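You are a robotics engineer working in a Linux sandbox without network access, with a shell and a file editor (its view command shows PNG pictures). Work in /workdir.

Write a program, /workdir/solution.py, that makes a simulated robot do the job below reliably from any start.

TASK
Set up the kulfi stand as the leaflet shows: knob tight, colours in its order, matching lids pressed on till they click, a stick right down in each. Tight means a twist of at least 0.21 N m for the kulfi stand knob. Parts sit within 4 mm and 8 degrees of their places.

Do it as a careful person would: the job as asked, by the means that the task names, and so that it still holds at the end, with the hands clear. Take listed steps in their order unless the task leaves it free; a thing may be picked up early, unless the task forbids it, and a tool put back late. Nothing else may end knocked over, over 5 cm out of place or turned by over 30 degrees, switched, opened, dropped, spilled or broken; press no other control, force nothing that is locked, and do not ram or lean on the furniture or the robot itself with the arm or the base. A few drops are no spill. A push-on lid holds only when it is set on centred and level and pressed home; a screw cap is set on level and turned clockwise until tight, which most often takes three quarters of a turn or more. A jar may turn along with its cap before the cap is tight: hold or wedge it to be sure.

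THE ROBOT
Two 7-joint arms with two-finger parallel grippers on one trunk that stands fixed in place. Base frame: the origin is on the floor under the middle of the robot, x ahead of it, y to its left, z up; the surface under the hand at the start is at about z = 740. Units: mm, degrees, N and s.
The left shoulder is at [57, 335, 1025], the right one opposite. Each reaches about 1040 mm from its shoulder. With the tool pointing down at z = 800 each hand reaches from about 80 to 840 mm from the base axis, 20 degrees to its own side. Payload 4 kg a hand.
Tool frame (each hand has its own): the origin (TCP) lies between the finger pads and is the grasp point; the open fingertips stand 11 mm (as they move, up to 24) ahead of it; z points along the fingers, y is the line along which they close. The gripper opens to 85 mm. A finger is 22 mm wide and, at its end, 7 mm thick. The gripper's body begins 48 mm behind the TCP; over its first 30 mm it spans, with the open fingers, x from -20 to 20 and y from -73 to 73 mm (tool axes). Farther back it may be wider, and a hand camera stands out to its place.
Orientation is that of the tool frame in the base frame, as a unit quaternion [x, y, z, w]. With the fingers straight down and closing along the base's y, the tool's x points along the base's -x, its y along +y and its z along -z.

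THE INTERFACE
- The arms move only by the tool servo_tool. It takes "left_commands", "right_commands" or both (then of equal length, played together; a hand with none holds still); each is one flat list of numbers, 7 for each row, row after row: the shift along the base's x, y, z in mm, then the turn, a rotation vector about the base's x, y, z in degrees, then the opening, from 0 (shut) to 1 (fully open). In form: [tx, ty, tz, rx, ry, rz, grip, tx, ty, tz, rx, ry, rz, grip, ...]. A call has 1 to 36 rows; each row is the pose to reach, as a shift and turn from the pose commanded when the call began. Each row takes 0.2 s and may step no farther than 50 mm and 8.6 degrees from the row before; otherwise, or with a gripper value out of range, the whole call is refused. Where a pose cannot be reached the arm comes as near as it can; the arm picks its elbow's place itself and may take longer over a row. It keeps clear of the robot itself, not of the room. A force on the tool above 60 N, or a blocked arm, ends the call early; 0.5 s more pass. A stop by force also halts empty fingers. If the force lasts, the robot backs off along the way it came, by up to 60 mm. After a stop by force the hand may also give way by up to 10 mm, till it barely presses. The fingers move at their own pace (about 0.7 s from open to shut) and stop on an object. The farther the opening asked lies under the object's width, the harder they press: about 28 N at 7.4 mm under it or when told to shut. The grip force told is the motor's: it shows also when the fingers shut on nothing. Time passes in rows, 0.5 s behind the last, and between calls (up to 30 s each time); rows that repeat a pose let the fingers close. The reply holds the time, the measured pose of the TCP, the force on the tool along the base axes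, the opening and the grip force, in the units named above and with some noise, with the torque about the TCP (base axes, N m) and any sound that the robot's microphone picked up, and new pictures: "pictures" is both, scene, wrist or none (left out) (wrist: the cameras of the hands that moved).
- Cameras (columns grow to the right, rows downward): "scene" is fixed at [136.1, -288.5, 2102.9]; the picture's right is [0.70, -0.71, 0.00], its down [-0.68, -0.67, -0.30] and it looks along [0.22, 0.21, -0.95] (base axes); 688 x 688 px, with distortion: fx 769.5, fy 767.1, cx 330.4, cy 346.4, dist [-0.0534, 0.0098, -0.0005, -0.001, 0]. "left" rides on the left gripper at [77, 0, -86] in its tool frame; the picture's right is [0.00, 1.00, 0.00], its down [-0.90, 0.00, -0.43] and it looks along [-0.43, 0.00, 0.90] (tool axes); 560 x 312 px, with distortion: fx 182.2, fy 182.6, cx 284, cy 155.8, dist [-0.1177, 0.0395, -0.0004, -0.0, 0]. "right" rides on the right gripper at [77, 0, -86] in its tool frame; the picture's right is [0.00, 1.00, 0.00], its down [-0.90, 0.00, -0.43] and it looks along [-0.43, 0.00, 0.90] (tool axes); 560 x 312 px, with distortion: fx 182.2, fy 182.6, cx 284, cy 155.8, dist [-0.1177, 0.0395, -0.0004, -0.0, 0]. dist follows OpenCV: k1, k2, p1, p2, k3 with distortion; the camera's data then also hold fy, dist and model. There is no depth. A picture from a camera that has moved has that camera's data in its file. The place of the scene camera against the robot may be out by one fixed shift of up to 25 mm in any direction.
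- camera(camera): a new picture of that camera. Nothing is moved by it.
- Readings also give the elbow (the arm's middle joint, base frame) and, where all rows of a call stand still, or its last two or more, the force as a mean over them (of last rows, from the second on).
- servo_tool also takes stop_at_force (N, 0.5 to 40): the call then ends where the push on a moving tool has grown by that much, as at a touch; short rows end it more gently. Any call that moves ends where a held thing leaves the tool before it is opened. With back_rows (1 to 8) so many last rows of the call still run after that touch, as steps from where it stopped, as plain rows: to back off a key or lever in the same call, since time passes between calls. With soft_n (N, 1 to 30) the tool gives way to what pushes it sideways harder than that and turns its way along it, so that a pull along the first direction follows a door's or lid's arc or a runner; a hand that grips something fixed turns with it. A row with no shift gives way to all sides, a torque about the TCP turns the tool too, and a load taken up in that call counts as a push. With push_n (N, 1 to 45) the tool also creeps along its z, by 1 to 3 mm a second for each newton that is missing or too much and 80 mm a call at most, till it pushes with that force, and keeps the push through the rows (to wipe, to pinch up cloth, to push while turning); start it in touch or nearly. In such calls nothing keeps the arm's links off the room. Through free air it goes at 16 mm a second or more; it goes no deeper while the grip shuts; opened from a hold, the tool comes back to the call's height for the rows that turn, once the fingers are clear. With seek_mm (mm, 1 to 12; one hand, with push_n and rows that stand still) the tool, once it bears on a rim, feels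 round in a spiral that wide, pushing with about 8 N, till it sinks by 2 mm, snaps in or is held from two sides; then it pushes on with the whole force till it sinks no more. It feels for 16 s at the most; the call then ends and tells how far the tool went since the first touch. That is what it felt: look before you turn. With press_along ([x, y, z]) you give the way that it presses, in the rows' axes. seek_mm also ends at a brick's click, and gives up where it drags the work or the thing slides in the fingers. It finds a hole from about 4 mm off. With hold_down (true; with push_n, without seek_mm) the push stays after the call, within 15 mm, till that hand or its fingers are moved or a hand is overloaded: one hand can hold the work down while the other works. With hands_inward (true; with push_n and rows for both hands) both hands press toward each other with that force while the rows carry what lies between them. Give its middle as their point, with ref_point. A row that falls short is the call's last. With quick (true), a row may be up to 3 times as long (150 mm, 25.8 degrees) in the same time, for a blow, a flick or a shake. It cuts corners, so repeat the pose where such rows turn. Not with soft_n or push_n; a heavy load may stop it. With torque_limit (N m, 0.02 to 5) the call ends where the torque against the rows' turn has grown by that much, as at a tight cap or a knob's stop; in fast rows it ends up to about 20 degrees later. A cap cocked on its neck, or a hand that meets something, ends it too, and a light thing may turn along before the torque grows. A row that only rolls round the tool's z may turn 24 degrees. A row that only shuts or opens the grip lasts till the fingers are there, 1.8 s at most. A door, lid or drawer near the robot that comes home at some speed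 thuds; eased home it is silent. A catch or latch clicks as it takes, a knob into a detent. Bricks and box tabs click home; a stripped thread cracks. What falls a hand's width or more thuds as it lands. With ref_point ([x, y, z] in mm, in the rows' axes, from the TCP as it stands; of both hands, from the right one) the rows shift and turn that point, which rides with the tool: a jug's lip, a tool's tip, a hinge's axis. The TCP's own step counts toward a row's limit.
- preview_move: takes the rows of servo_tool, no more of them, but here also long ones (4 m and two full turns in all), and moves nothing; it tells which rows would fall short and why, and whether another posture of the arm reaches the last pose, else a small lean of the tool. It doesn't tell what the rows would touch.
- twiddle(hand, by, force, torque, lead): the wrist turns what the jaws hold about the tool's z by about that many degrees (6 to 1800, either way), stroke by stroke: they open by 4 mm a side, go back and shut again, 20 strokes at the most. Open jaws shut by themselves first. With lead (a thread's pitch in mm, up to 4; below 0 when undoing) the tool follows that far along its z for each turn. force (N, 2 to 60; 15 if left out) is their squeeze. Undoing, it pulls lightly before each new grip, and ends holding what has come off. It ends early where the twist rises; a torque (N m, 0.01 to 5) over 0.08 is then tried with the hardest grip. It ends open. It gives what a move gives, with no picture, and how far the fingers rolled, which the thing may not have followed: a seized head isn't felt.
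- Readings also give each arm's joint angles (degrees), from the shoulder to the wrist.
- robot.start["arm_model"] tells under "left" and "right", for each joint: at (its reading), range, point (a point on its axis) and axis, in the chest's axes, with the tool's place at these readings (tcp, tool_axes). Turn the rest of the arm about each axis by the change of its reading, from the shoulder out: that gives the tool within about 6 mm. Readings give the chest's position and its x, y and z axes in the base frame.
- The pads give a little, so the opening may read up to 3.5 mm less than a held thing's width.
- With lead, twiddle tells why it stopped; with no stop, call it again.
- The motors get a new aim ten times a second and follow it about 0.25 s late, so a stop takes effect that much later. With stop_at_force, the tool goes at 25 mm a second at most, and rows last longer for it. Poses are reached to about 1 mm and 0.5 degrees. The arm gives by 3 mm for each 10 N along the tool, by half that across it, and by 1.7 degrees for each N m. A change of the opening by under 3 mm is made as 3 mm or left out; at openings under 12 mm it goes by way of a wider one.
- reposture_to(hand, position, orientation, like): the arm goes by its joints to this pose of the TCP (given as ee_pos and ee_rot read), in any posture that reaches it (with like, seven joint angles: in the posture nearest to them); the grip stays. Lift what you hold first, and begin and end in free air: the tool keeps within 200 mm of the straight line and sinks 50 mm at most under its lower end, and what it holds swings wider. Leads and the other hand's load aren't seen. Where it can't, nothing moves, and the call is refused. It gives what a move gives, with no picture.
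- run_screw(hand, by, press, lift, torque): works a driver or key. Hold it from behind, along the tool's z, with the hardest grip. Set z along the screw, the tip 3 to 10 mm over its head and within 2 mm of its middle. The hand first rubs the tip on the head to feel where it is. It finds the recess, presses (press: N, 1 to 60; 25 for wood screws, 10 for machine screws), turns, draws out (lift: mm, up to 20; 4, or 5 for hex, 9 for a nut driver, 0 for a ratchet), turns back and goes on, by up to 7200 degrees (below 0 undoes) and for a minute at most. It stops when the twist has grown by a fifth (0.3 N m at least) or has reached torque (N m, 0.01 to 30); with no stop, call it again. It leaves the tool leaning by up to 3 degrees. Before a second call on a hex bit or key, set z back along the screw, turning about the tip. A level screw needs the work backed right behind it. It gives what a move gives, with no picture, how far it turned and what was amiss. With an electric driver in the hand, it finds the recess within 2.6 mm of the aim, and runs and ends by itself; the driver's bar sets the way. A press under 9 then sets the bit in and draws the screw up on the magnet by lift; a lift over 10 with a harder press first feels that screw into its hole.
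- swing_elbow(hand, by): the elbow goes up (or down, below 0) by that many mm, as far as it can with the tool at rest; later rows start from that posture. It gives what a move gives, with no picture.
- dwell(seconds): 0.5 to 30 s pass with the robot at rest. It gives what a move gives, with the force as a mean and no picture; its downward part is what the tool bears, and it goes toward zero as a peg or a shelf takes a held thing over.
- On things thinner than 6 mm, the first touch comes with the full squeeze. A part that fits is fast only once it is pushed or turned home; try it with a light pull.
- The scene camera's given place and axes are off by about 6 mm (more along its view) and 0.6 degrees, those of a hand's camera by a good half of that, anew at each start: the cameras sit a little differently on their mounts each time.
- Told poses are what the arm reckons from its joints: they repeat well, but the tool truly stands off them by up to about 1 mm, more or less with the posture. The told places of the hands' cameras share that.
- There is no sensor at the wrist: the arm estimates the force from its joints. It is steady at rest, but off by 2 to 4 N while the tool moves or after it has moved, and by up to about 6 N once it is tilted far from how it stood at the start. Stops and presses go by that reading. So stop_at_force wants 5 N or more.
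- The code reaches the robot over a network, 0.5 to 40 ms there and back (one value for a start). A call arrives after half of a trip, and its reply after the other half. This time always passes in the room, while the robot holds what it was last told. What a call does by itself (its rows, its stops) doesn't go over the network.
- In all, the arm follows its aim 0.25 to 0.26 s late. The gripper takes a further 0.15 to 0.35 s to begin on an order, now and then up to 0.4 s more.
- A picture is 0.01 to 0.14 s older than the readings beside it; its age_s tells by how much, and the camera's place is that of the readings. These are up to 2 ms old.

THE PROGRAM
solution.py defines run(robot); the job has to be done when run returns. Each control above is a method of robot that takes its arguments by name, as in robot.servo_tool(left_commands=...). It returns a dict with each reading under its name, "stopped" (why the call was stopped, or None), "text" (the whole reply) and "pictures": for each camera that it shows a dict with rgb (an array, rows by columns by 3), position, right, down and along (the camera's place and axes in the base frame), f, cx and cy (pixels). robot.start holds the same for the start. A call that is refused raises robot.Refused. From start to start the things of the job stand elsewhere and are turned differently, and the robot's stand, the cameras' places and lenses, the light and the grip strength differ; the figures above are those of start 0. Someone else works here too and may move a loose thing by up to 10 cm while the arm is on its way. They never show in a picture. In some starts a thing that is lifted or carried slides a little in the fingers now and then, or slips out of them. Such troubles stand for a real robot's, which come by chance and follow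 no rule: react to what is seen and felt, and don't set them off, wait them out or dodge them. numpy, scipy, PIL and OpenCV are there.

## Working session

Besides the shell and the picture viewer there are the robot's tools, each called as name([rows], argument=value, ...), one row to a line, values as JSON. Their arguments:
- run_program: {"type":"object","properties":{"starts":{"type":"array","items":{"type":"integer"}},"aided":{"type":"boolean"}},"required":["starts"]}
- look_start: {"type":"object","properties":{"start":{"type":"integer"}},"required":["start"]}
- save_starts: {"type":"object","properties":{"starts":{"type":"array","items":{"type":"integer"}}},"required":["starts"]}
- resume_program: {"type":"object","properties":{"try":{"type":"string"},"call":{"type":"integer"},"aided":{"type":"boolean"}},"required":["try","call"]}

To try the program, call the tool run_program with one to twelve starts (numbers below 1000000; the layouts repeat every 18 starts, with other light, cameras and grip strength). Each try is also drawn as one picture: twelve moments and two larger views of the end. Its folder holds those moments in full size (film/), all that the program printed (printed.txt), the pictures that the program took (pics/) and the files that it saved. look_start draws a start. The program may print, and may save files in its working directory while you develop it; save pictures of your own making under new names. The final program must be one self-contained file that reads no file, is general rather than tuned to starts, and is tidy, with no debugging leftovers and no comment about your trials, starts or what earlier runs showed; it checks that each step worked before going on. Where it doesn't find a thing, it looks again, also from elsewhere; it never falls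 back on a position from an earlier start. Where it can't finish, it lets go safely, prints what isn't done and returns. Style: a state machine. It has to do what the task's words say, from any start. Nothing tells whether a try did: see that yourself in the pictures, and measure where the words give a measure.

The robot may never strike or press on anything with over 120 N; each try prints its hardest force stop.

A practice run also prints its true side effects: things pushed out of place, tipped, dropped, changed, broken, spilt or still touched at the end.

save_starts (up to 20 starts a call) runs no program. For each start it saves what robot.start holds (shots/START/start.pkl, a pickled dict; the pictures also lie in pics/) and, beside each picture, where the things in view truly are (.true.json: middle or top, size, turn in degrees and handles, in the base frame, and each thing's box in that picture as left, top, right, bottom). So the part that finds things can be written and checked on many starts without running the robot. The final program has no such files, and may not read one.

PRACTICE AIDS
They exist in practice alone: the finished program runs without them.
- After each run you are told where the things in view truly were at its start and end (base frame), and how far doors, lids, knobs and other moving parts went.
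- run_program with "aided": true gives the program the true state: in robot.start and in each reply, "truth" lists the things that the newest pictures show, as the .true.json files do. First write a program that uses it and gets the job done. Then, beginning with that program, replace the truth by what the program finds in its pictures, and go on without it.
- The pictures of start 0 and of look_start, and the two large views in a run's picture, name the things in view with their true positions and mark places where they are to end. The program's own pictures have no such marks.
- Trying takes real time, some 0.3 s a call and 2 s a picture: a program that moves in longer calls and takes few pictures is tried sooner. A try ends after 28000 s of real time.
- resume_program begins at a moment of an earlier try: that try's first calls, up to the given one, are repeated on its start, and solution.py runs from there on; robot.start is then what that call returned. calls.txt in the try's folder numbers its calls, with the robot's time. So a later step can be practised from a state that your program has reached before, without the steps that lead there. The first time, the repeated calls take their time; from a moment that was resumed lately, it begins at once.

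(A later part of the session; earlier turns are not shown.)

run_program(starts=[31,32,33,34,35,36,37,38,39,40], aided=true)

```text
start 31: the program ran to its end; ended at 1659 s after 1021 calls; force stops 0; side effects: none; picture: runs/022_start31/film.png
truly, at the start (base frame, mm): kulfi stand middle [513.0, -24.0, 780.0], turned -85.0 degrees; holed kulfi plate middle [584.0, 240.0, 748.0], turned 150.0 degrees; filled kulfi mould middle [343.0, 129.0, 782.0], turned -165.0 degrees; kulfi stick middle [636.0, -231.0, 813.0], turned -121.0 degrees; filled kulfi mould middle [666.0, 60.0, 782.0], turned -131.0 degrees; kulfi stick middle [617.0, -267.0, 813.0], turned -121.0 degrees; filled kulfi mould middle [337.0, 49.0, 782.0], turned 13.0 degrees; kulfi stick middle [595.0, -300.0, 813.0], turned -121.0 degrees; filled kulfi mould middle [364.0, 291.0, 782.0], turned -81.0 degrees; kulfi stick middle [575.0, -335.0, 813.0], turned -121.0 degrees; filled kulfi mould middle [418.0, 164.0, 782.0], turned 53.0 degrees; kulfi stick middle [554.0, -369.0, 813.0], turned -121.0 degrees; filled kulfi mould middle [496.0, 404.0, 782.0], turned 96.0 degrees; kulfi stick middle [532.0, -402.0, 813.0], turned -121.0 degrees; kulfi stand knob middle [375.0, -125.0, 753.0], turned -109.0 degrees; kulfi mould lid middle [450.0, -411.0, 749.0], turned -115.0 degrees
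truly, at the end (base frame, mm): kulfi stand middle [458.0, 53.0, 780.0], turned -85.0 degrees; holed kulfi plate middle [458.0, 53.0, 800.0], turned 155.0 degrees; filled kulfi mould middle [452.0, 115.0, 790.0], turned -168.0 degrees; kulfi stick middle [563.0, -123.0, 743.0], turned -149.0 degrees; filled kulfi mould middle [401.0, 80.0, 790.0], turned -116.0 degrees; kulfi stick middle [508.0, 88.0, 829.0], turned -109.0 degrees; filled kulfi mould middle [508.0, 89.0, 790.0], turned 8.0 degrees; kulfi stick middle [451.0, 114.0, 829.0], turned -122.0 degrees; filled kulfi mould middle [463.0, -9.0, 790.0], turned -76.0 degrees; kulfi stick middle [524.0, -169.0, 743.0], turned -163.0 degrees; filled kulfi mould middle [514.0, 27.0, 790.0], turned 52.0 degrees; kulfi stick middle [555.0, -371.0, 813.0], turned -121.0 degrees; filled kulfi mould middle [408.0, 18.0, 790.0], turned 41.0 degrees; kulfi stick middle [514.0, 27.0, 829.0], turned -112.0 degrees; kulfi stand knob middle [458.0, 53.0, 828.0], turned -12.0 degrees; kulfi mould lid middle [463.0, -9.0, 833.0], turned 117.0 degrees
368 PLACE: injected drop
502 PLACE: injected drop
659 SET_ASIDE: the lid slipped out of the fingers
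1121 PLACE: injected drop
1244 PLACE: injected drop
1322 FETCH: the stick slipped out of the fingers
1465 a stick is not in sight
1526 SET_ASIDE: injected drop
1649 a stick is not in sight
nv()).as_rotvec(degrees=True), opening]
    ~~~~~~~~~^^^^^^^^^^^^^^^^^^^^^^^^^^^^^^^^^^^^^^^^^^^^^^^^^^^^^^^^^^^^^^^^^^^^^^^^^^^^^^^^^^^^^
               for pose in chunk], **options)
               ^^^^^^^^^^^^^^^^^^^^^^^^^^^^^^
  File "solution.py", line 1985, in send
    return _send(self, rows, **options)
  File "solution.py", line 909, in send
    self.reply = self.robot.servo_tool(**{f'{self.name}_commands': rows.ravel().tolist()}, **options)
                 ~~~~~~~~~~~~~~~~~~~~~^^^^^^^^^^^^^^^^^^^^^^^^^^^^^^^^^^^^^^^^^^^^^^^^^^^^^^^^^^^^^^^
  File "solution.py", line 1915, in call
    if CLOCK[0] > CAP[0]: raise TimeoutError
                          ^^^^^^^^^^^^^^^^^^
TimeoutError

start 32: the program ran to its end; ended at 1652 s after 1005 calls; force stops 0; side effects: ku stick is still touched; picture: runs/022_start32/film.png
truly, at the start (base frame, mm): kulfi stand middle [607.0, 42.0, 780.0], turned -86.0 degrees; holed kulfi plate middle [669.0, 316.0, 748.0], turned -16.0 degrees; filled kulfi mould middle [418.0, 128.0, 782.0], turned -128.0 degrees; kulfi stick middle [738.0, -142.0, 813.0], turned -105.0 degrees; filled kulfi mould middle [433.0, 211.0, 782.0], turned -66.0 degrees; kulfi stick middle [729.0, -181.0, 813.0], turned -105.0 degrees; filled kulfi mould middle [477.0, 372.0, 782.0], turned -85.0 degrees; kulfi stick middle [718.0, -219.0, 813.0], turned -105.0 degrees; filled kulfi mould middle [392.0, 377.0, 782.0], turned -113.0 degrees; kulfi stick middle [709.0, -259.0, 813.0], turned -105.0 degrees; filled kulfi mould middle [476.0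, 296.0, 782.0], turned -21.0 degrees; kulfi stick middle [699.0, -297.0, 813.0], turned -105.0 degrees; filled kulfi mould middle [368.0, 220.0, 782.0], turned 95.0 degrees; kulfi stick middle [687.0, -335.0, 813.0], turned -105.0 degrees; kulfi stand knob middle [457.0, -29.0, 753.0], turned 38.0 degrees; kulfi mould lid middle [419.0, -272.0, 749.0], turned -52.0 degrees
truly, at the end (base frame, mm): kulfi stand middle [608.0, 46.0, 780.0], turned -84.0 degrees; holed kulfi plate middle [608.0, 46.0, 800.0], turned -24.0 degrees; filled kulfi mould middle [601.0, 108.0, 790.0], turned -128.0 degrees; kulfi stick middle [658.0, 81.0, 829.0], turned -66.0 degrees; filled kulfi mould middle [664.0, 20.0, 790.0], turned -29.0 degrees; kulfi stick middle [552.0, 71.0, 829.0], turned -178.0 degrees; filled kulfi mould middle [658.0, 81.0, 790.0], turned -91.0 degrees; kulfi stick middle [718.0, -220.0, 813.0], turned -105.0 degrees; filled kulfi mould middle [615.0, -16.0, 790.0], turned -54.0 degrees; kulfi stick middle [707.0, -258.0, 813.0], turned -105.0 degrees; filled kulfi mould middle [551.0, 71.0, 791.0], turned 54.0 degrees; kulfi stick middle [697.0, -297.0, 813.0], turned -105.0 degrees; filled kulfi mould middle [557.0, 9.0, 790.0], turned -50.0 degrees; kulfi stick middle [687.0, -336.0, 813.0], turned -105.0 degrees; kulfi stand knob middle [608.0, 46.0, 828.0], turned 133.0 degrees; kulfi mould lid middle [601.0, 108.0, 833.0], turned -93.0 degrees
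199 PLACE: injected drop
468 PLACE: injected drop
559 FETCH: injected drop
876 FETCH: the lid could not be taken
988 SET_ASIDE: the lid slipped out of the fingers
1084 FETCH: the lid slipped out of the fingers
1368 FETCH: the lid slipped out of the fingers
1430 SET_ASIDE: injected drop
1572 PLACE: injected drop
nv()).as_rotvec(degrees=True), opening]
    ~~~~~~~~~^^^^^^^^^^^^^^^^^^^^^^^^^^^^^^^^^^^^^^^^^^^^^^^^^^^^^^^^^^^^^^^^^^^^^^^^^^^^^^^^^^^^^
               for pose in chunk], **options)
               ^^^^^^^^^^^^^^^^^^^^^^^^^^^^^^
  File "solution.py", line 1985, in send
    return _send(self, rows, **options)
  File "solution.py", line 909, in send
    self.reply = self.robot.servo_tool(**{f'{self.name}_commands': rows.ravel().tolist()}, **options)
                 ~~~~~~~~~~~~~~~~~~~~~^^^^^^^^^^^^^^^^^^^^^^^^^^^^^^^^^^^^^^^^^^^^^^^^^^^^^^^^^^^^^^^
  File "solution.py", line 1915, in call
    if CLOCK[0] > CAP[0]: raise TimeoutError
                          ^^^^^^^^^^^^^^^^^^
TimeoutError

start 33: the program ran to its end; ended at 1653 s after 959 calls; force stops 0; side effects: none; picture: runs/022_start33/film.png
truly, at the start (base frame, mm): kulfi stand middle [508.0, -21.0, 780.0], turned -88.0 degrees; holed kulfi plate middle [586.0, 237.0, 748.0], turned -63.0 degrees; filled kulfi mould middle [336.0, 133.0, 782.0], turned 145.0 degrees; kulfi stick middle [692.0, -196.0, 813.0], turned -113.0 degrees; filled kulfi mould middle [645.0, -24.0, 782.0], turned -51.0 degrees; kulfi stick middle [678.0, -234.0, 813.0], turned -113.0 degrees; filled kulfi mould middle [346.0, 44.0, 782.0], turned 38.0 degrees; kulfi stick middle [662.0, -270.0, 813.0], turned -113.0 degrees; filled kulfi mould middle [419.0, 298.0, 782.0], turned -92.0 degrees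; kulfi stick middle [647.0, -308.0, 813.0], turned -113.0 degrees; filled kulfi mould middle [367.0, 377.0, 782.0], turned 19.0 degrees; kulfi stick middle [632.0, -345.0, 813.0], turned -113.0 degrees; filled kulfi mould middle [360.0, 233.0, 782.0], turned 178.0 degrees; kulfi stick middle [615.0, -381.0, 813.0], turned -113.0 degrees; kulfi stand knob middle [348.0, -44.0, 753.0], turned -109.0 degrees; kulfi mould lid middle [391.0, -408.0, 749.0], turned -168.0 degrees
truly, at the end (base frame, mm): kulfi stand middle [508.0, -22.0, 780.0], turned -88.0 degrees; holed kulfi plate middle [508.0, -22.0, 800.0], turned -87.0 degrees; filled kulfi mould middle [504.0, 40.0, 791.0], turned 146.0 degrees; kulfi stick middle [692.0, -196.0, 813.0], turned -113.0 degrees; filled kulfi mould middle [563.0, -51.0, 791.0], turned -73.0 degrees; kulfi stick middle [678.0, -234.0, 813.0], turned -113.0 degrees; filled kulfi mould middle [560.0, 11.0, 790.0], turned 86.0 degrees; kulfi stick middle [662.0, -270.0, 813.0], turned -113.0 degrees; filled kulfi mould middle [510.0, -84.0, 790.0], turned 51.0 degrees; kulfi stick middle [647.0, -308.0, 813.0], turned -113.0 degrees; filled kulfi mould middle [453.0, 7.0, 790.0], turned 70.0 degrees; kulfi stick middle [632.0, -345.0, 813.0], turned -113.0 degrees; filled kulfi mould middle [455.0, -56.0, 790.0], turned 178.0 degrees; kulfi stick middle [615.0, -381.0, 813.0], turned -113.0 degrees; kulfi stand knob middle [508.0, -22.0, 828.0], turned -14.0 degrees; kulfi mould lid middle [510.0, -84.0, 833.0], turned -165.0 degrees
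80 PLACE: the plate slipped out of the fingers
182 a plate is not in sight
477 FETCH: the mould slipped out of the fingers
694 PLACE: injected drop
879 PLACE: the lid does not go into its place
1077 FETCH: the lid could not be taken
1146 FETCH: the lid could not be taken
1217 FETCH: the lid could not be taken
1301 FETCH: the lid could not be taken
1375 FETCH: the lid could not be taken
1437 FETCH: the lid could not be taken
1519 FETCH: the lid could not be taken
1597 FETCH: the lid could not be taken
nv()).as_rotvec(degrees=True), opening]
    ~~~~~~~~~^^^^^^^^^^^^^^^^^^^^^^^^^^^^^^^^^^^^^^^^^^^^^^^^^^^^^^^^^^^^^^^^^^^^^^^^^^^^^^^^^^^^^
               for pose in chunk], **options)
               ^^^^^^^^^^^^^^^^^^^^^^^^^^^^^^
  File "solution.py", line 1985, in send
    return _send(self, rows, **options)
  File "solution.py", line 909, in send
    self.reply = self.robot.servo_tool(**{f'{self.name}_commands': rows.ravel().tolist()}, **options)
                 ~~~~~~~~~~~~~~~~~~~~~^^^^^^^^^^^^^^^^^^^^^^^^^^^^^^^^^^^^^^^^^^^^^^^^^^^^^^^^^^^^^^^
  File "solution.py", line 1915, in call
    if CLOCK[0] > CAP[0]: raise TimeoutError
                          ^^^^^^^^^^^^^^^^^^
TimeoutError

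start 34: the program ran to its end; ended at 688 s after 442 calls; force stops 0; side effects: none; picture: runs/022_start34/film.png
truly, at the start (base frame, mm): kulfi stand middle [540.0, -13.0, 780.0], turned -101.0 degrees; holed kulfi plate middle [618.0, 217.0, 748.0], turned 180.0 degrees; filled kulfi mould middle [344.0, 108.0, 782.0], turned 15.0 degrees; kulfi stick middle [628.0, -205.0, 813.0], turned -102.0 degrees; filled kulfi mould middle [373.0, 38.0, 782.0], turned 47.0 degrees; kulfi stick middle [622.0, -245.0, 813.0], turned -102.0 degrees; filled kulfi mould middle [345.0, 214.0, 782.0], turned -133.0 degrees; kulfi stick middle [612.0, -284.0, 813.0], turned -102.0 degrees; filled kulfi mould middle [467.0, 275.0, 782.0], turned -168.0 degrees; kulfi stick middle [605.0, -324.0, 813.0], turned -102.0 degrees; filled kulfi mould middle [453.0, 175.0, 782.0], turned 42.0 degrees; kulfi stick middle [597.0, -363.0, 813.0], turned -102.0 degrees; filled kulfi mould middle [377.0, 342.0, 782.0], turned 73.0 degrees; kulfi stick middle [587.0, -401.0, 813.0], turned -102.0 degrees; kulfi stand knob middle [296.0, 22.0, 753.0], turned -160.0 degrees; kulfi mould lid middle [370.0, -277.0, 749.0], turned -177.0 degrees
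truly, at the end (base frame, mm): kulfi stand middle [545.0, -11.0, 780.0], turned -97.0 degrees; holed kulfi plate middle [545.0, -11.0, 800.0], turned -157.0 degrees; filled kulfi mould middle [553.0, 51.0, 790.0], turned 42.0 degrees; kulfi stick middle [628.0, -205.0, 813.0], turned -102.0 degrees; filled kulfi mould middle [594.0, -49.0, 791.0], turned 46.0 degrees; kulfi stick middle [622.0, -245.0, 813.0], turned -102.0 degrees; filled kulfi mould middle [603.0, 13.0, 791.0], turned -173.0 degrees; kulfi stick middle [612.0, -284.0, 813.0], turned -102.0 degrees; filled kulfi mould middle [538.0, -72.0, 790.0], turned -170.0 degrees; kulfi stick middle [605.0, -324.0, 813.0], turned -102.0 degrees; filled kulfi mould middle [495.0, 26.0, 790.0], turned 43.0 degrees; kulfi stick middle [597.0, -363.0, 813.0], turned -102.0 degrees; filled kulfi mould middle [488.0, -35.0, 790.0], turned 13.0 degrees; kulfi stick middle [587.0, -401.0, 813.0], turned -102.0 degrees; kulfi stand knob middle [545.0, -11.0, 828.0], turned -46.0 degrees; kulfi mould lid middle [538.0, -72.0, 833.0], turned 160.0 degrees
422 PLACE: injected drop
498 a lid is not in sight
603 a lid is not in sight
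680 a lid is not in sight
688 not done: lid 4, stick 1, stick 2, stick 3, stick 4, stick 5, stick 6

start 35: the program ran to its end; ended at 1652 s after 974 calls; force stops 0; side effects: ku lid is still touched; picture: runs/022_start35/film.png
truly, at the start (base frame, mm): kulfi stand middle [607.0, 52.0, 780.0], turned -83.0 degrees; holed kulfi plate middle [704.0, 329.0, 748.0], turned -36.0 degrees; filled kulfi mould middle [425.0, 195.0, 782.0], turned 9.0 degrees; kulfi stick middle [684.0, -117.0, 813.0], turned -87.0 degrees; filled kulfi mould middle [489.0, 414.0, 782.0], turned -58.0 degrees; kulfi stick middle [688.0, -158.0, 813.0], turned -87.0 degrees; filled kulfi mould middle [403.0, 338.0, 782.0], turned -61.0 degrees; kulfi stick middle [689.0, -197.0, 813.0], turned -87.0 degrees; filled kulfi mould middle [499.0, 336.0, 782.0], turned -102.0 degrees; kulfi stick middle [693.0, -238.0, 813.0], turned -87.0 degrees; filled kulfi mould middle [433.0, 265.0, 782.0], turned 17.0 degrees; kulfi stick middle [695.0, -277.0, 813.0], turned -87.0 degrees; filled kulfi mould middle [510.0, 194.0, 782.0], turned 126.0 degrees; kulfi stick middle [696.0, -317.0, 813.0], turned -87.0 degrees; kulfi stand knob middle [446.0, 107.0, 753.0], turned 147.0 degrees; kulfi mould lid middle [433.0, -293.0, 749.0], turned -115.0 degrees
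truly, at the end (base frame, mm): kulfi stand middle [608.0, 51.0, 780.0], turned -83.0 degrees; holed kulfi plate middle [607.0, 51.0, 801.0], turned -23.0 degrees; kulfi stick middle [688.0, -119.0, 813.0], turned -91.0 degrees; filled kulfi mould middle [551.0, 75.0, 790.0], turned -8.0 degrees; kulfi stick middle [690.0, -160.0, 813.0], turned -87.0 degrees; filled kulfi mould middle [558.0, 14.0, 790.0], turned -61.0 degrees; kulfi stick middle [690.0, -198.0, 813.0], turned -87.0 degrees; filled kulfi mould middle [615.0, -10.0, 791.0], turned -51.0 degrees; kulfi stick middle [693.0, -238.0, 813.0], turned -87.0 degrees; filled kulfi mould middle [664.0, 27.0, 791.0], turned 5.0 degrees; kulfi stick middle [694.0, -278.0, 813.0], turned -87.0 degrees; filled kulfi mould middle [657.0, 89.0, 790.0], turned 15.0 degrees; kulfi stick middle [697.0, -318.0, 813.0], turned -87.0 degrees; kulfi stand knob middle [608.0, 51.0, 828.0], turned -117.0 degrees; kulfi mould lid middle [614.0, -10.0, 833.0], turned -89.0 degrees; kulfi mould lid middle [548.0, -261.0, 852.0], turned -121.0 degrees
143 PLACE: injected drop
257 UNFOLD: it found no way there; nothing moved
368 PLACE: injected drop
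674 PLACE: injected drop
734 FETCH: the lid could not be taken
912 PLACE: injected drop
993 FETCH: the lid could not be taken
1044 FETCH: the lid could not be taken
1098 FETCH: the lid could not be taken
1156 FETCH: the lid could not be taken
1286 FETCH: the lid slipped out of the fingers
1352 FETCH: the lid could not be taken
1418 FETCH: the lid slipped out of the fingers
^^^^^^^^^^^^^^^^^^^^^^^^^^^^^^^^^^^^^^^^^^^^^^^^^^^^^^^^^^^^^^^^^^^^^
  File "solution.py", line 1338, in easiest
    if best.hand.can_reach(*self.route(best.pose, best.hand.opening), best.pose):
       ~~~~~~~~~~~~~~~~~~~^^^^^^^^^^^^^^^^^^^^^^^^^^^^^^^^^^^^^^^^^^^^^^^^^^^^^^
  File "solution.py", line 902, in can_reach
    return 'fall short' not in self.robot.preview_move(**{f'{self.name}_commands': np.ravel(rows[1:]).tolist()})['text']
                               ~~~~~~~~~~~~~~~~~~~~~~~^^^^^^^^^^^^^^^^^^^^^^^^^^^^^^^^^^^^^^^^^^^^^^^^^^^^^^^^^^
  File "solution.py", line 1915, in call
    if CLOCK[0] > CAP[0]: raise TimeoutError
                          ^^^^^^^^^^^^^^^^^^
TimeoutError

start 36: the program ran to its end; ended at 1651 s after 1023 calls; force stops 0; side effects: none; picture: runs/022_start36/film.png
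truly, at the start (base frame, mm): kulfi stand middle [540.0, -43.0, 780.0], turned -93.0 degrees; holed kulfi plate middle [541.0, 195.0, 748.0], turned -96.0 degrees; filled kulfi mould middle [353.0, 32.0, 782.0], turned 2.0 degrees; kulfi stick middle [679.0, -265.0, 813.0], turned -118.0 degrees; filled kulfi mould middle [452.0, 352.0, 782.0], turned 150.0 degrees; kulfi stick middle [662.0, -302.0, 813.0], turned -118.0 degrees; filled kulfi mould middle [279.0, 263.0, 782.0], turned 107.0 degrees; kulfi stick middle [642.0, -336.0, 813.0], turned -118.0 degrees; filled kulfi mould middle [352.0, 270.0, 782.0], turned 136.0 degrees; kulfi stick middle [624.0, -373.0, 813.0], turned -118.0 degrees; filled kulfi mould middle [320.0, 168.0, 782.0], turned 44.0 degrees; kulfi stick middle [605.0, -408.0, 813.0], turned -118.0 degrees; filled kulfi mould middle [395.0, 139.0, 782.0], turned 69.0 degrees; kulfi stick middle [585.0, -442.0, 813.0], turned -118.0 degrees; kulfi stand knob middle [391.0, -119.0, 753.0], turned -119.0 degrees; kulfi mould lid middle [343.0, -427.0, 749.0], turned -40.0 degrees
truly, at the end (base frame, mm): kulfi stand middle [541.0, -44.0, 780.0], turned -93.0 degrees; holed kulfi plate middle [541.0, -43.0, 801.0], turned -94.0 degrees; filled kulfi mould middle [545.0, 19.0, 790.0], turned 3.0 degrees; kulfi stick middle [596.0, -17.0, 829.0], turned -118.0 degrees; filled kulfi mould middle [592.0, -78.0, 791.0], turned 156.0 degrees; kulfi stick middle [484.0, -51.0, 853.0], turned 162.0 degrees; filled kulfi mould middle [485.0, -71.0, 790.0], turned 25.0 degrees; kulfi stick middle [545.0, 19.0, 829.0], turned -118.0 degrees; filled kulfi mould middle [536.0, -105.0, 790.0], turned 67.0 degrees; kulfi stick middle [592.0, -78.0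, 829.0], turned -120.0 degrees; filled kulfi mould middle [490.0, -8.0, 792.0], turned 85.0 degrees; kulfi stick middle [493.0, 0.0, 830.0], turned -102.0 degrees; filled kulfi mould middle [597.0, -17.0, 790.0], turned 65.0 degrees; kulfi stick middle [536.0, -105.0, 829.0], turned -119.0 degrees; kulfi stand knob middle [541.0, -44.0, 828.0], turned 32.0 degrees; kulfi mould lid middle [536.0, -105.0, 833.0], turned -27.0 degrees
96 PLACE: injected drop
705 PLACE: injected drop
900 SET_ASIDE: injected drop
1140 PLACE: the stick does not go into its place
1326 PUSH_STICK: the stick is not right down
nv()).as_rotvec(degrees=True), opening]
    ~~~~~~~~~^^^^^^^^^^^^^^^^^^^^^^^^^^^^^^^^^^^^^^^^^^^^^^^^^^^^^^^^^^^^^^^^^^^^^^^^^^^^^^^^^^^^^
               for pose in chunk], **options)
               ^^^^^^^^^^^^^^^^^^^^^^^^^^^^^^
  File "solution.py", line 1985, in send
    return _send(self, rows, **options)
  File "solution.py", line 909, in send
    self.reply = self.robot.servo_tool(**{f'{self.name}_commands': rows.ravel().tolist()}, **options)
                 ~~~~~~~~~~~~~~~~~~~~~^^^^^^^^^^^^^^^^^^^^^^^^^^^^^^^^^^^^^^^^^^^^^^^^^^^^^^^^^^^^^^^
  File "solution.py", line 1915, in call
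    if CLOCK[0] > CAP[0]: raise TimeoutError
                          ^^^^^^^^^^^^^^^^^^
TimeoutError

start 37: the program ran to its end; ended at 1283 s after 809 calls; force stops 0; side effects: none; picture: runs/022_start37/film.png
truly, at the start (base frame, mm): kulfi stand middle [576.0, 39.0, 780.0], turned -95.0 degrees; holed kulfi plate middle [674.0, 364.0, 748.0], turned 9.0 degrees; filled kulfi mould middle [487.0, 317.0, 782.0], turned -163.0 degrees; kulfi stick middle [720.0, -71.0, 813.0], turned -76.0 degrees; filled kulfi mould middle [779.0, 57.0, 782.0], turned -166.0 degrees; kulfi stick middle [732.0, -110.0, 813.0], turned -76.0 degrees; filled kulfi mould middle [420.0, 312.0, 782.0], turned -169.0 degrees; kulfi stick middle [740.0, -149.0, 813.0], turned -76.0 degrees; filled kulfi mould middle [440.0, 404.0, 782.0], turned -18.0 degrees; kulfi stick middle [752.0, -188.0, 813.0], turned -76.0 degrees; filled kulfi mould middle [521.0, 201.0, 782.0], turned -128.0 degrees; kulfi stick middle [761.0, -227.0, 813.0], turned -76.0 degrees; filled kulfi mould middle [434.0, 163.0, 782.0], turned -3.0 degrees; kulfi stick middle [769.0, -265.0, 813.0], turned -76.0 degrees; kulfi stand knob middle [408.0, -47.0, 753.0], turned -126.0 degrees; kulfi mould lid middle [448.0, -268.0, 749.0], turned -164.0 degrees
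truly, at the end (base frame, mm): kulfi stand middle [576.0, 39.0, 780.0], turned -95.0 degrees; holed kulfi plate middle [577.0, 39.0, 800.0], turned 25.0 degrees; filled kulfi mould middle [487.0, 317.0, 782.0], turned -163.0 degrees; kulfi stick middle [720.0, -71.0, 813.0], turned -76.0 degrees; filled kulfi mould middle [779.0, 57.0, 782.0], turned -166.0 degrees; kulfi stick middle [732.0, -110.0, 813.0], turned -76.0 degrees; filled kulfi mould middle [420.0, 312.0, 782.0], turned -169.0 degrees; kulfi stick middle [740.0, -149.0, 813.0], turned -76.0 degrees; filled kulfi mould middle [440.0, 404.0, 782.0], turned -18.0 degrees; kulfi stick middle [752.0, -188.0, 813.0], turned -76.0 degrees; filled kulfi mould middle [521.0, 201.0, 782.0], turned -128.0 degrees; kulfi stick middle [761.0, -227.0, 813.0], turned -76.0 degrees; filled kulfi mould middle [434.0, 163.0, 782.0], turned -3.0 degrees; kulfi stick middle [769.0, -265.0, 813.0], turned -76.0 degrees; kulfi stand knob middle [536.0, 50.0, 809.0], turned -109.0 degrees; kulfi mould lid middle [448.0, -268.0, 749.0], turned -164.0 degrees
189 PLACE: injected drop
273 a knob is not in sight
365 FETCH: the knob could not be taken
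469 FETCH: the knob could not be taken
602 FETCH: the knob could not be taken
692 a knob is not in sight
803 FETCH: the knob could not be taken
912 FETCH: the knob could not be taken
1001 FETCH: the knob could not be taken
1081 FETCH: the knob could not be taken
1157 a knob is not in sight
1210 FETCH: the knob could not be taken
1278 a knob is not in sight
1283 not done: knob, mould 1, mould 2, mould 3, mould 4, mould 5, mould 6, lid 1, lid 2, lid 3, lid 4, lid 5, lid 6, stick 1, stick 2, stick 3, stick 4, stick 5, stick 6

start 38: the program ran to its end; ended at 1612 s after 1001 calls; force stops 0; side effects: none; picture: runs/022_start38/film.png
truly, at the start (base frame, mm): kulfi stand middle [603.0, -18.0, 780.0], turned -90.0 degrees; holed kulfi plate middle [718.0, 204.0, 748.0], turned 176.0 degrees; filled kulfi mould middle [414.0, 174.0, 782.0], turned -176.0 degrees; kulfi stick middle [681.0, -160.0, 813.0], turned -72.0 degrees; filled kulfi mould middle [533.0, 205.0, 782.0], turned -89.0 degrees; kulfi stick middle [695.0, -198.0, 813.0], turned -72.0 degrees; filled kulfi mould middle [491.0, 385.0, 782.0], turned -24.0 degrees; kulfi stick middle [706.0, -236.0, 813.0], turned -72.0 degrees; filled kulfi mould middle [464.0, 72.0, 782.0], turned 143.0 degrees; kulfi stick middle [720.0, -274.0, 813.0], turned -72.0 degrees; filled kulfi mould middle [418.0, -80.0, 782.0], turned 93.0 degrees; kulfi stick middle [733.0, -312.0, 813.0], turned -72.0 degrees; filled kulfi mould middle [386.0, -215.0, 782.0], turned -147.0 degrees; kulfi stick middle [743.0, -350.0, 813.0], turned -72.0 degrees; kulfi stand knob middle [475.0, -99.0, 753.0], turned -80.0 degrees; kulfi mould lid middle [449.0, -313.0, 749.0], turned -73.0 degrees
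truly, at the end (base frame, mm): kulfi stand middle [604.0, -17.0, 780.0], turned -83.0 degrees; holed kulfi plate middle [604.0, -17.0, 801.0], turned 158.0 degrees; filled kulfi mould middle [612.0, -79.0, 792.0], turned 163.0 degrees; kulfi stick middle [652.0, 21.0, 829.0], turned -61.0 degrees; filled kulfi mould middle [547.0, 6.0, 791.0], turned -79.0 degrees; kulfi stick middle [661.0, -40.0, 829.0], turned -71.0 degrees; filled kulfi mould middle [555.0, -55.0, 790.0], turned -85.0 degrees; kulfi stick middle [547.0, 5.0, 829.0], turned -77.0 degrees; filled kulfi mould middle [596.0, 45.0, 790.0], turned 139.0 degrees; kulfi stick middle [596.0, 45.0, 829.0], turned -53.0 degrees; filled kulfi mould middle [662.0, -40.0, 790.0], turned 93.0 degrees; kulfi stick middle [555.0, -56.0, 829.0], turned -77.0 degrees; filled kulfi mould middle [652.0, 22.0, 790.0], turned -95.0 degrees; kulfi stick middle [626.0, -77.0, 828.0], turned -96.0 degrees; kulfi stand knob middle [604.0, -17.0, 828.0], turned 27.0 degrees; kulfi mould lid middle [596.0, 45.0, 833.0], turned 13.0 degrees
434 PLACE: injected drop
657 PLACE: injected drop
751 PLACE: injected drop
861 PLACE: injected drop
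1037 FETCH: the stick could not be taken
1174 PLACE: the stick does not go into its place
1312 FETCH: the stick slipped out of the fingers
1316 UNFOLD: it found no way there; nothing moved
1383 SET_ASIDE: injected drop
1512 PLACE: no pose is within reach
1612 the kulfi stand is set up

start 39: the program ran to its end; ended at 1321 s after 760 calls; force stops 0; side effects: ku knob on the floor; picture: runs/022_start39/film.png
truly, at the start (base frame, mm): kulfi stand middle [512.0, -76.0, 780.0], turned -92.0 degrees; holed kulfi plate middle [566.0, 153.0, 748.0], turned -75.0 degrees; filled kulfi mould middle [355.0, 79.0, 782.0], turned -106.0 degrees; kulfi stick middle [616.0, -269.0, 813.0], turned -86.0 degrees; filled kulfi mould middle [314.0, -60.0, 782.0], turned 16.0 degrees; kulfi stick middle [621.0, -310.0, 813.0], turned -86.0 degrees; filled kulfi mould middle [473.0, 308.0, 782.0], turned 93.0 degrees; kulfi stick middle [623.0, -349.0, 813.0], turned -86.0 degrees; filled kulfi mould middle [407.0, 164.0, 782.0], turned 86.0 degrees; kulfi stick middle [627.0, -389.0, 813.0], turned -86.0 degrees; filled kulfi mould middle [360.0, 285.0, 782.0], turned 90.0 degrees; kulfi stick middle [630.0, -429.0, 813.0], turned -86.0 degrees; filled kulfi mould middle [339.0, 181.0, 782.0], turned 96.0 degrees; kulfi stick middle [632.0, -469.0, 813.0], turned -86.0 degrees; kulfi stand knob middle [380.0, -176.0, 753.0], turned 11.0 degrees; kulfi mould lid middle [412.0, -454.0, 749.0], turned -14.0 degrees
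truly, at the end (base frame, mm): kulfi stand middle [512.0, -76.0, 780.0], turned -92.0 degrees; holed kulfi plate middle [512.0, -76.0, 800.0], turned -92.0 degrees; filled kulfi mould middle [355.0, 79.0, 782.0], turned -106.0 degrees; kulfi stick middle [616.0, -269.0, 813.0], turned -86.0 degrees; filled kulfi mould middle [314.0, -60.0, 782.0], turned 16.0 degrees; kulfi stick middle [621.0, -310.0, 813.0], turned -86.0 degrees; filled kulfi mould middle [474.0, 303.0, 782.0], turned 104.0 degrees; kulfi stick middle [623.0, -349.0, 813.0], turned -86.0 degrees; filled kulfi mould middle [407.0, 164.0, 782.0], turned 86.0 degrees; kulfi stick middle [627.0, -389.0, 813.0], turned -86.0 degrees; filled kulfi mould middle [360.0, 285.0, 782.0], turned 90.0 degrees; kulfi stick middle [630.0, -429.0, 813.0], turned -86.0 degrees; filled kulfi mould middle [339.0, 181.0, 782.0], turned 96.0 degrees; kulfi stick middle [632.0, -469.0, 813.0], turned -86.0 degrees; kulfi mould lid middle [412.0, -454.0, 749.0], turned -14.0 degrees; kulfi mould lid middle [307.0, -157.0, 749.0], turned 90.0 degrees
98 PLACE: injected drop
134 HUNT: the hand was stopped on its way
264 FETCH: the knob could not be taken
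311 HUNT: the hand was stopped on its way
406 a knob is not in sight
548 FETCH: the knob could not be taken
687 FETCH: the knob could not be taken
830 FETCH: the knob could not be taken
959 FETCH: the knob could not be taken
1072 a knob is not in sight
1143 HUNT: the hand was stopped on its way
1247 a knob is not in sight
1320 HUNT: the hand was stopped on its way
1321 not done: knob, mould 1, mould 2, mould 3, mould 4, mould 5, mould 6, lid 1, lid 2, lid 3, lid 4, lid 5, lid 6, stick 1, stick 2, stick 3, stick 4, stick 5, stick 6

start 40: the program ran to its end; ended at 1651 s after 885 calls; force stops 0; side effects: none; picture: runs/022_start40/film.png
truly, at the start (base frame, mm): kulfi stand middle [566.0, 57.0, 780.0], turned -84.0 degrees; holed kulfi plate middle [716.0, 323.0, 748.0], turned -38.0 degrees; filled kulfi mould middle [456.0, 209.0, 782.0], turned -80.0 degrees; kulfi stick middle [742.0, -158.0, 813.0], turned -122.0 degrees; filled kulfi mould middle [444.0, 273.0, 782.0], turned 86.0 degrees; kulfi stick middle [721.0, -193.0, 813.0], turned -122.0 degrees; filled kulfi mould middle [358.0, 373.0, 782.0], turned 147.0 degrees; kulfi stick middle [699.0, -225.0, 813.0], turned -122.0 degrees; filled kulfi mould middle [434.0, 417.0, 782.0], turned 85.0 degrees; kulfi stick middle [679.0, -261.0, 813.0], turned -122.0 degrees; filled kulfi mould middle [476.0, 346.0, 782.0], turned -22.0 degrees; kulfi stick middle [657.0, -294.0, 813.0], turned -122.0 degrees; filled kulfi mould middle [352.0, 41.0, 782.0], turned 93.0 degrees; kulfi stick middle [635.0, -327.0, 813.0], turned -122.0 degrees; kulfi stand knob middle [385.0, 101.0, 753.0], turned -20.0 degrees; kulfi mould lid middle [396.0, -304.0, 749.0], turned -110.0 degrees
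truly, at the end (base frame, mm): kulfi stand middle [566.0, 57.0, 780.0], turned -84.0 degrees; holed kulfi plate middle [566.0, 57.0, 800.0], turned -24.0 degrees; filled kulfi mould middle [558.0, 118.0, 790.0], turned -80.0 degrees; kulfi stick middle [742.0, -158.0, 813.0], turned -122.0 degrees; filled kulfi mould middle [622.0, 32.0, 790.0], turned 75.0 degrees; kulfi stick middle [721.0, -193.0, 813.0], turned -122.0 degrees; filled kulfi mould middle [516.0, 21.0, 790.0], turned 87.0 degrees; kulfi stick middle [699.0, -225.0, 813.0], turned -122.0 degrees; filled kulfi mould middle [572.0, -5.0, 791.0], turned 85.0 degrees; kulfi stick middle [679.0, -261.0, 813.0], turned -122.0 degrees; filled kulfi mould middle [510.0, 82.0, 791.0], turned -22.0 degrees; kulfi stick middle [657.0, -294.0, 813.0], turned -122.0 degrees; filled kulfi mould middle [615.0, 94.0, 791.0], turned 131.0 degrees; kulfi stick middle [635.0, -327.0, 813.0], turned -122.0 degrees; kulfi stand knob middle [566.0, 57.0, 828.0], turned 87.0 degrees; kulfi mould lid middle [396.0, -304.0, 749.0], turned -110.0 degrees
76 PLACE: injected drop
385 PLACE: injected drop
476 PLACE: injected drop
1498 FETCH: the lid slipped out of the fingers
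^^^^^^^^^^^^^^^^^^^^^^^^^^^^^^^^^^^^^^^^^^^^^^^^^^^^^^^^^^^^^^^^^^^^^
  File "solution.py", line 1338, in easiest
    if best.hand.can_reach(*self.route(best.pose, best.hand.opening), best.pose):
       ~~~~~~~~~~~~~~~~~~~^^^^^^^^^^^^^^^^^^^^^^^^^^^^^^^^^^^^^^^^^^^^^^^^^^^^^^
  File "solution.py", line 902, in can_reach
    return 'fall short' not in self.robot.preview_move(**{f'{self.name}_commands': np.ravel(rows[1:]).tolist()})['text']
                               ~~~~~~~~~~~~~~~~~~~~~~~^^^^^^^^^^^^^^^^^^^^^^^^^^^^^^^^^^^^^^^^^^^^^^^^^^^^^^^^^^
  File "solution.py", line 1915, in call
    if CLOCK[0] > CAP[0]: raise TimeoutError
                          ^^^^^^^^^^^^^^^^^^
TimeoutError
```

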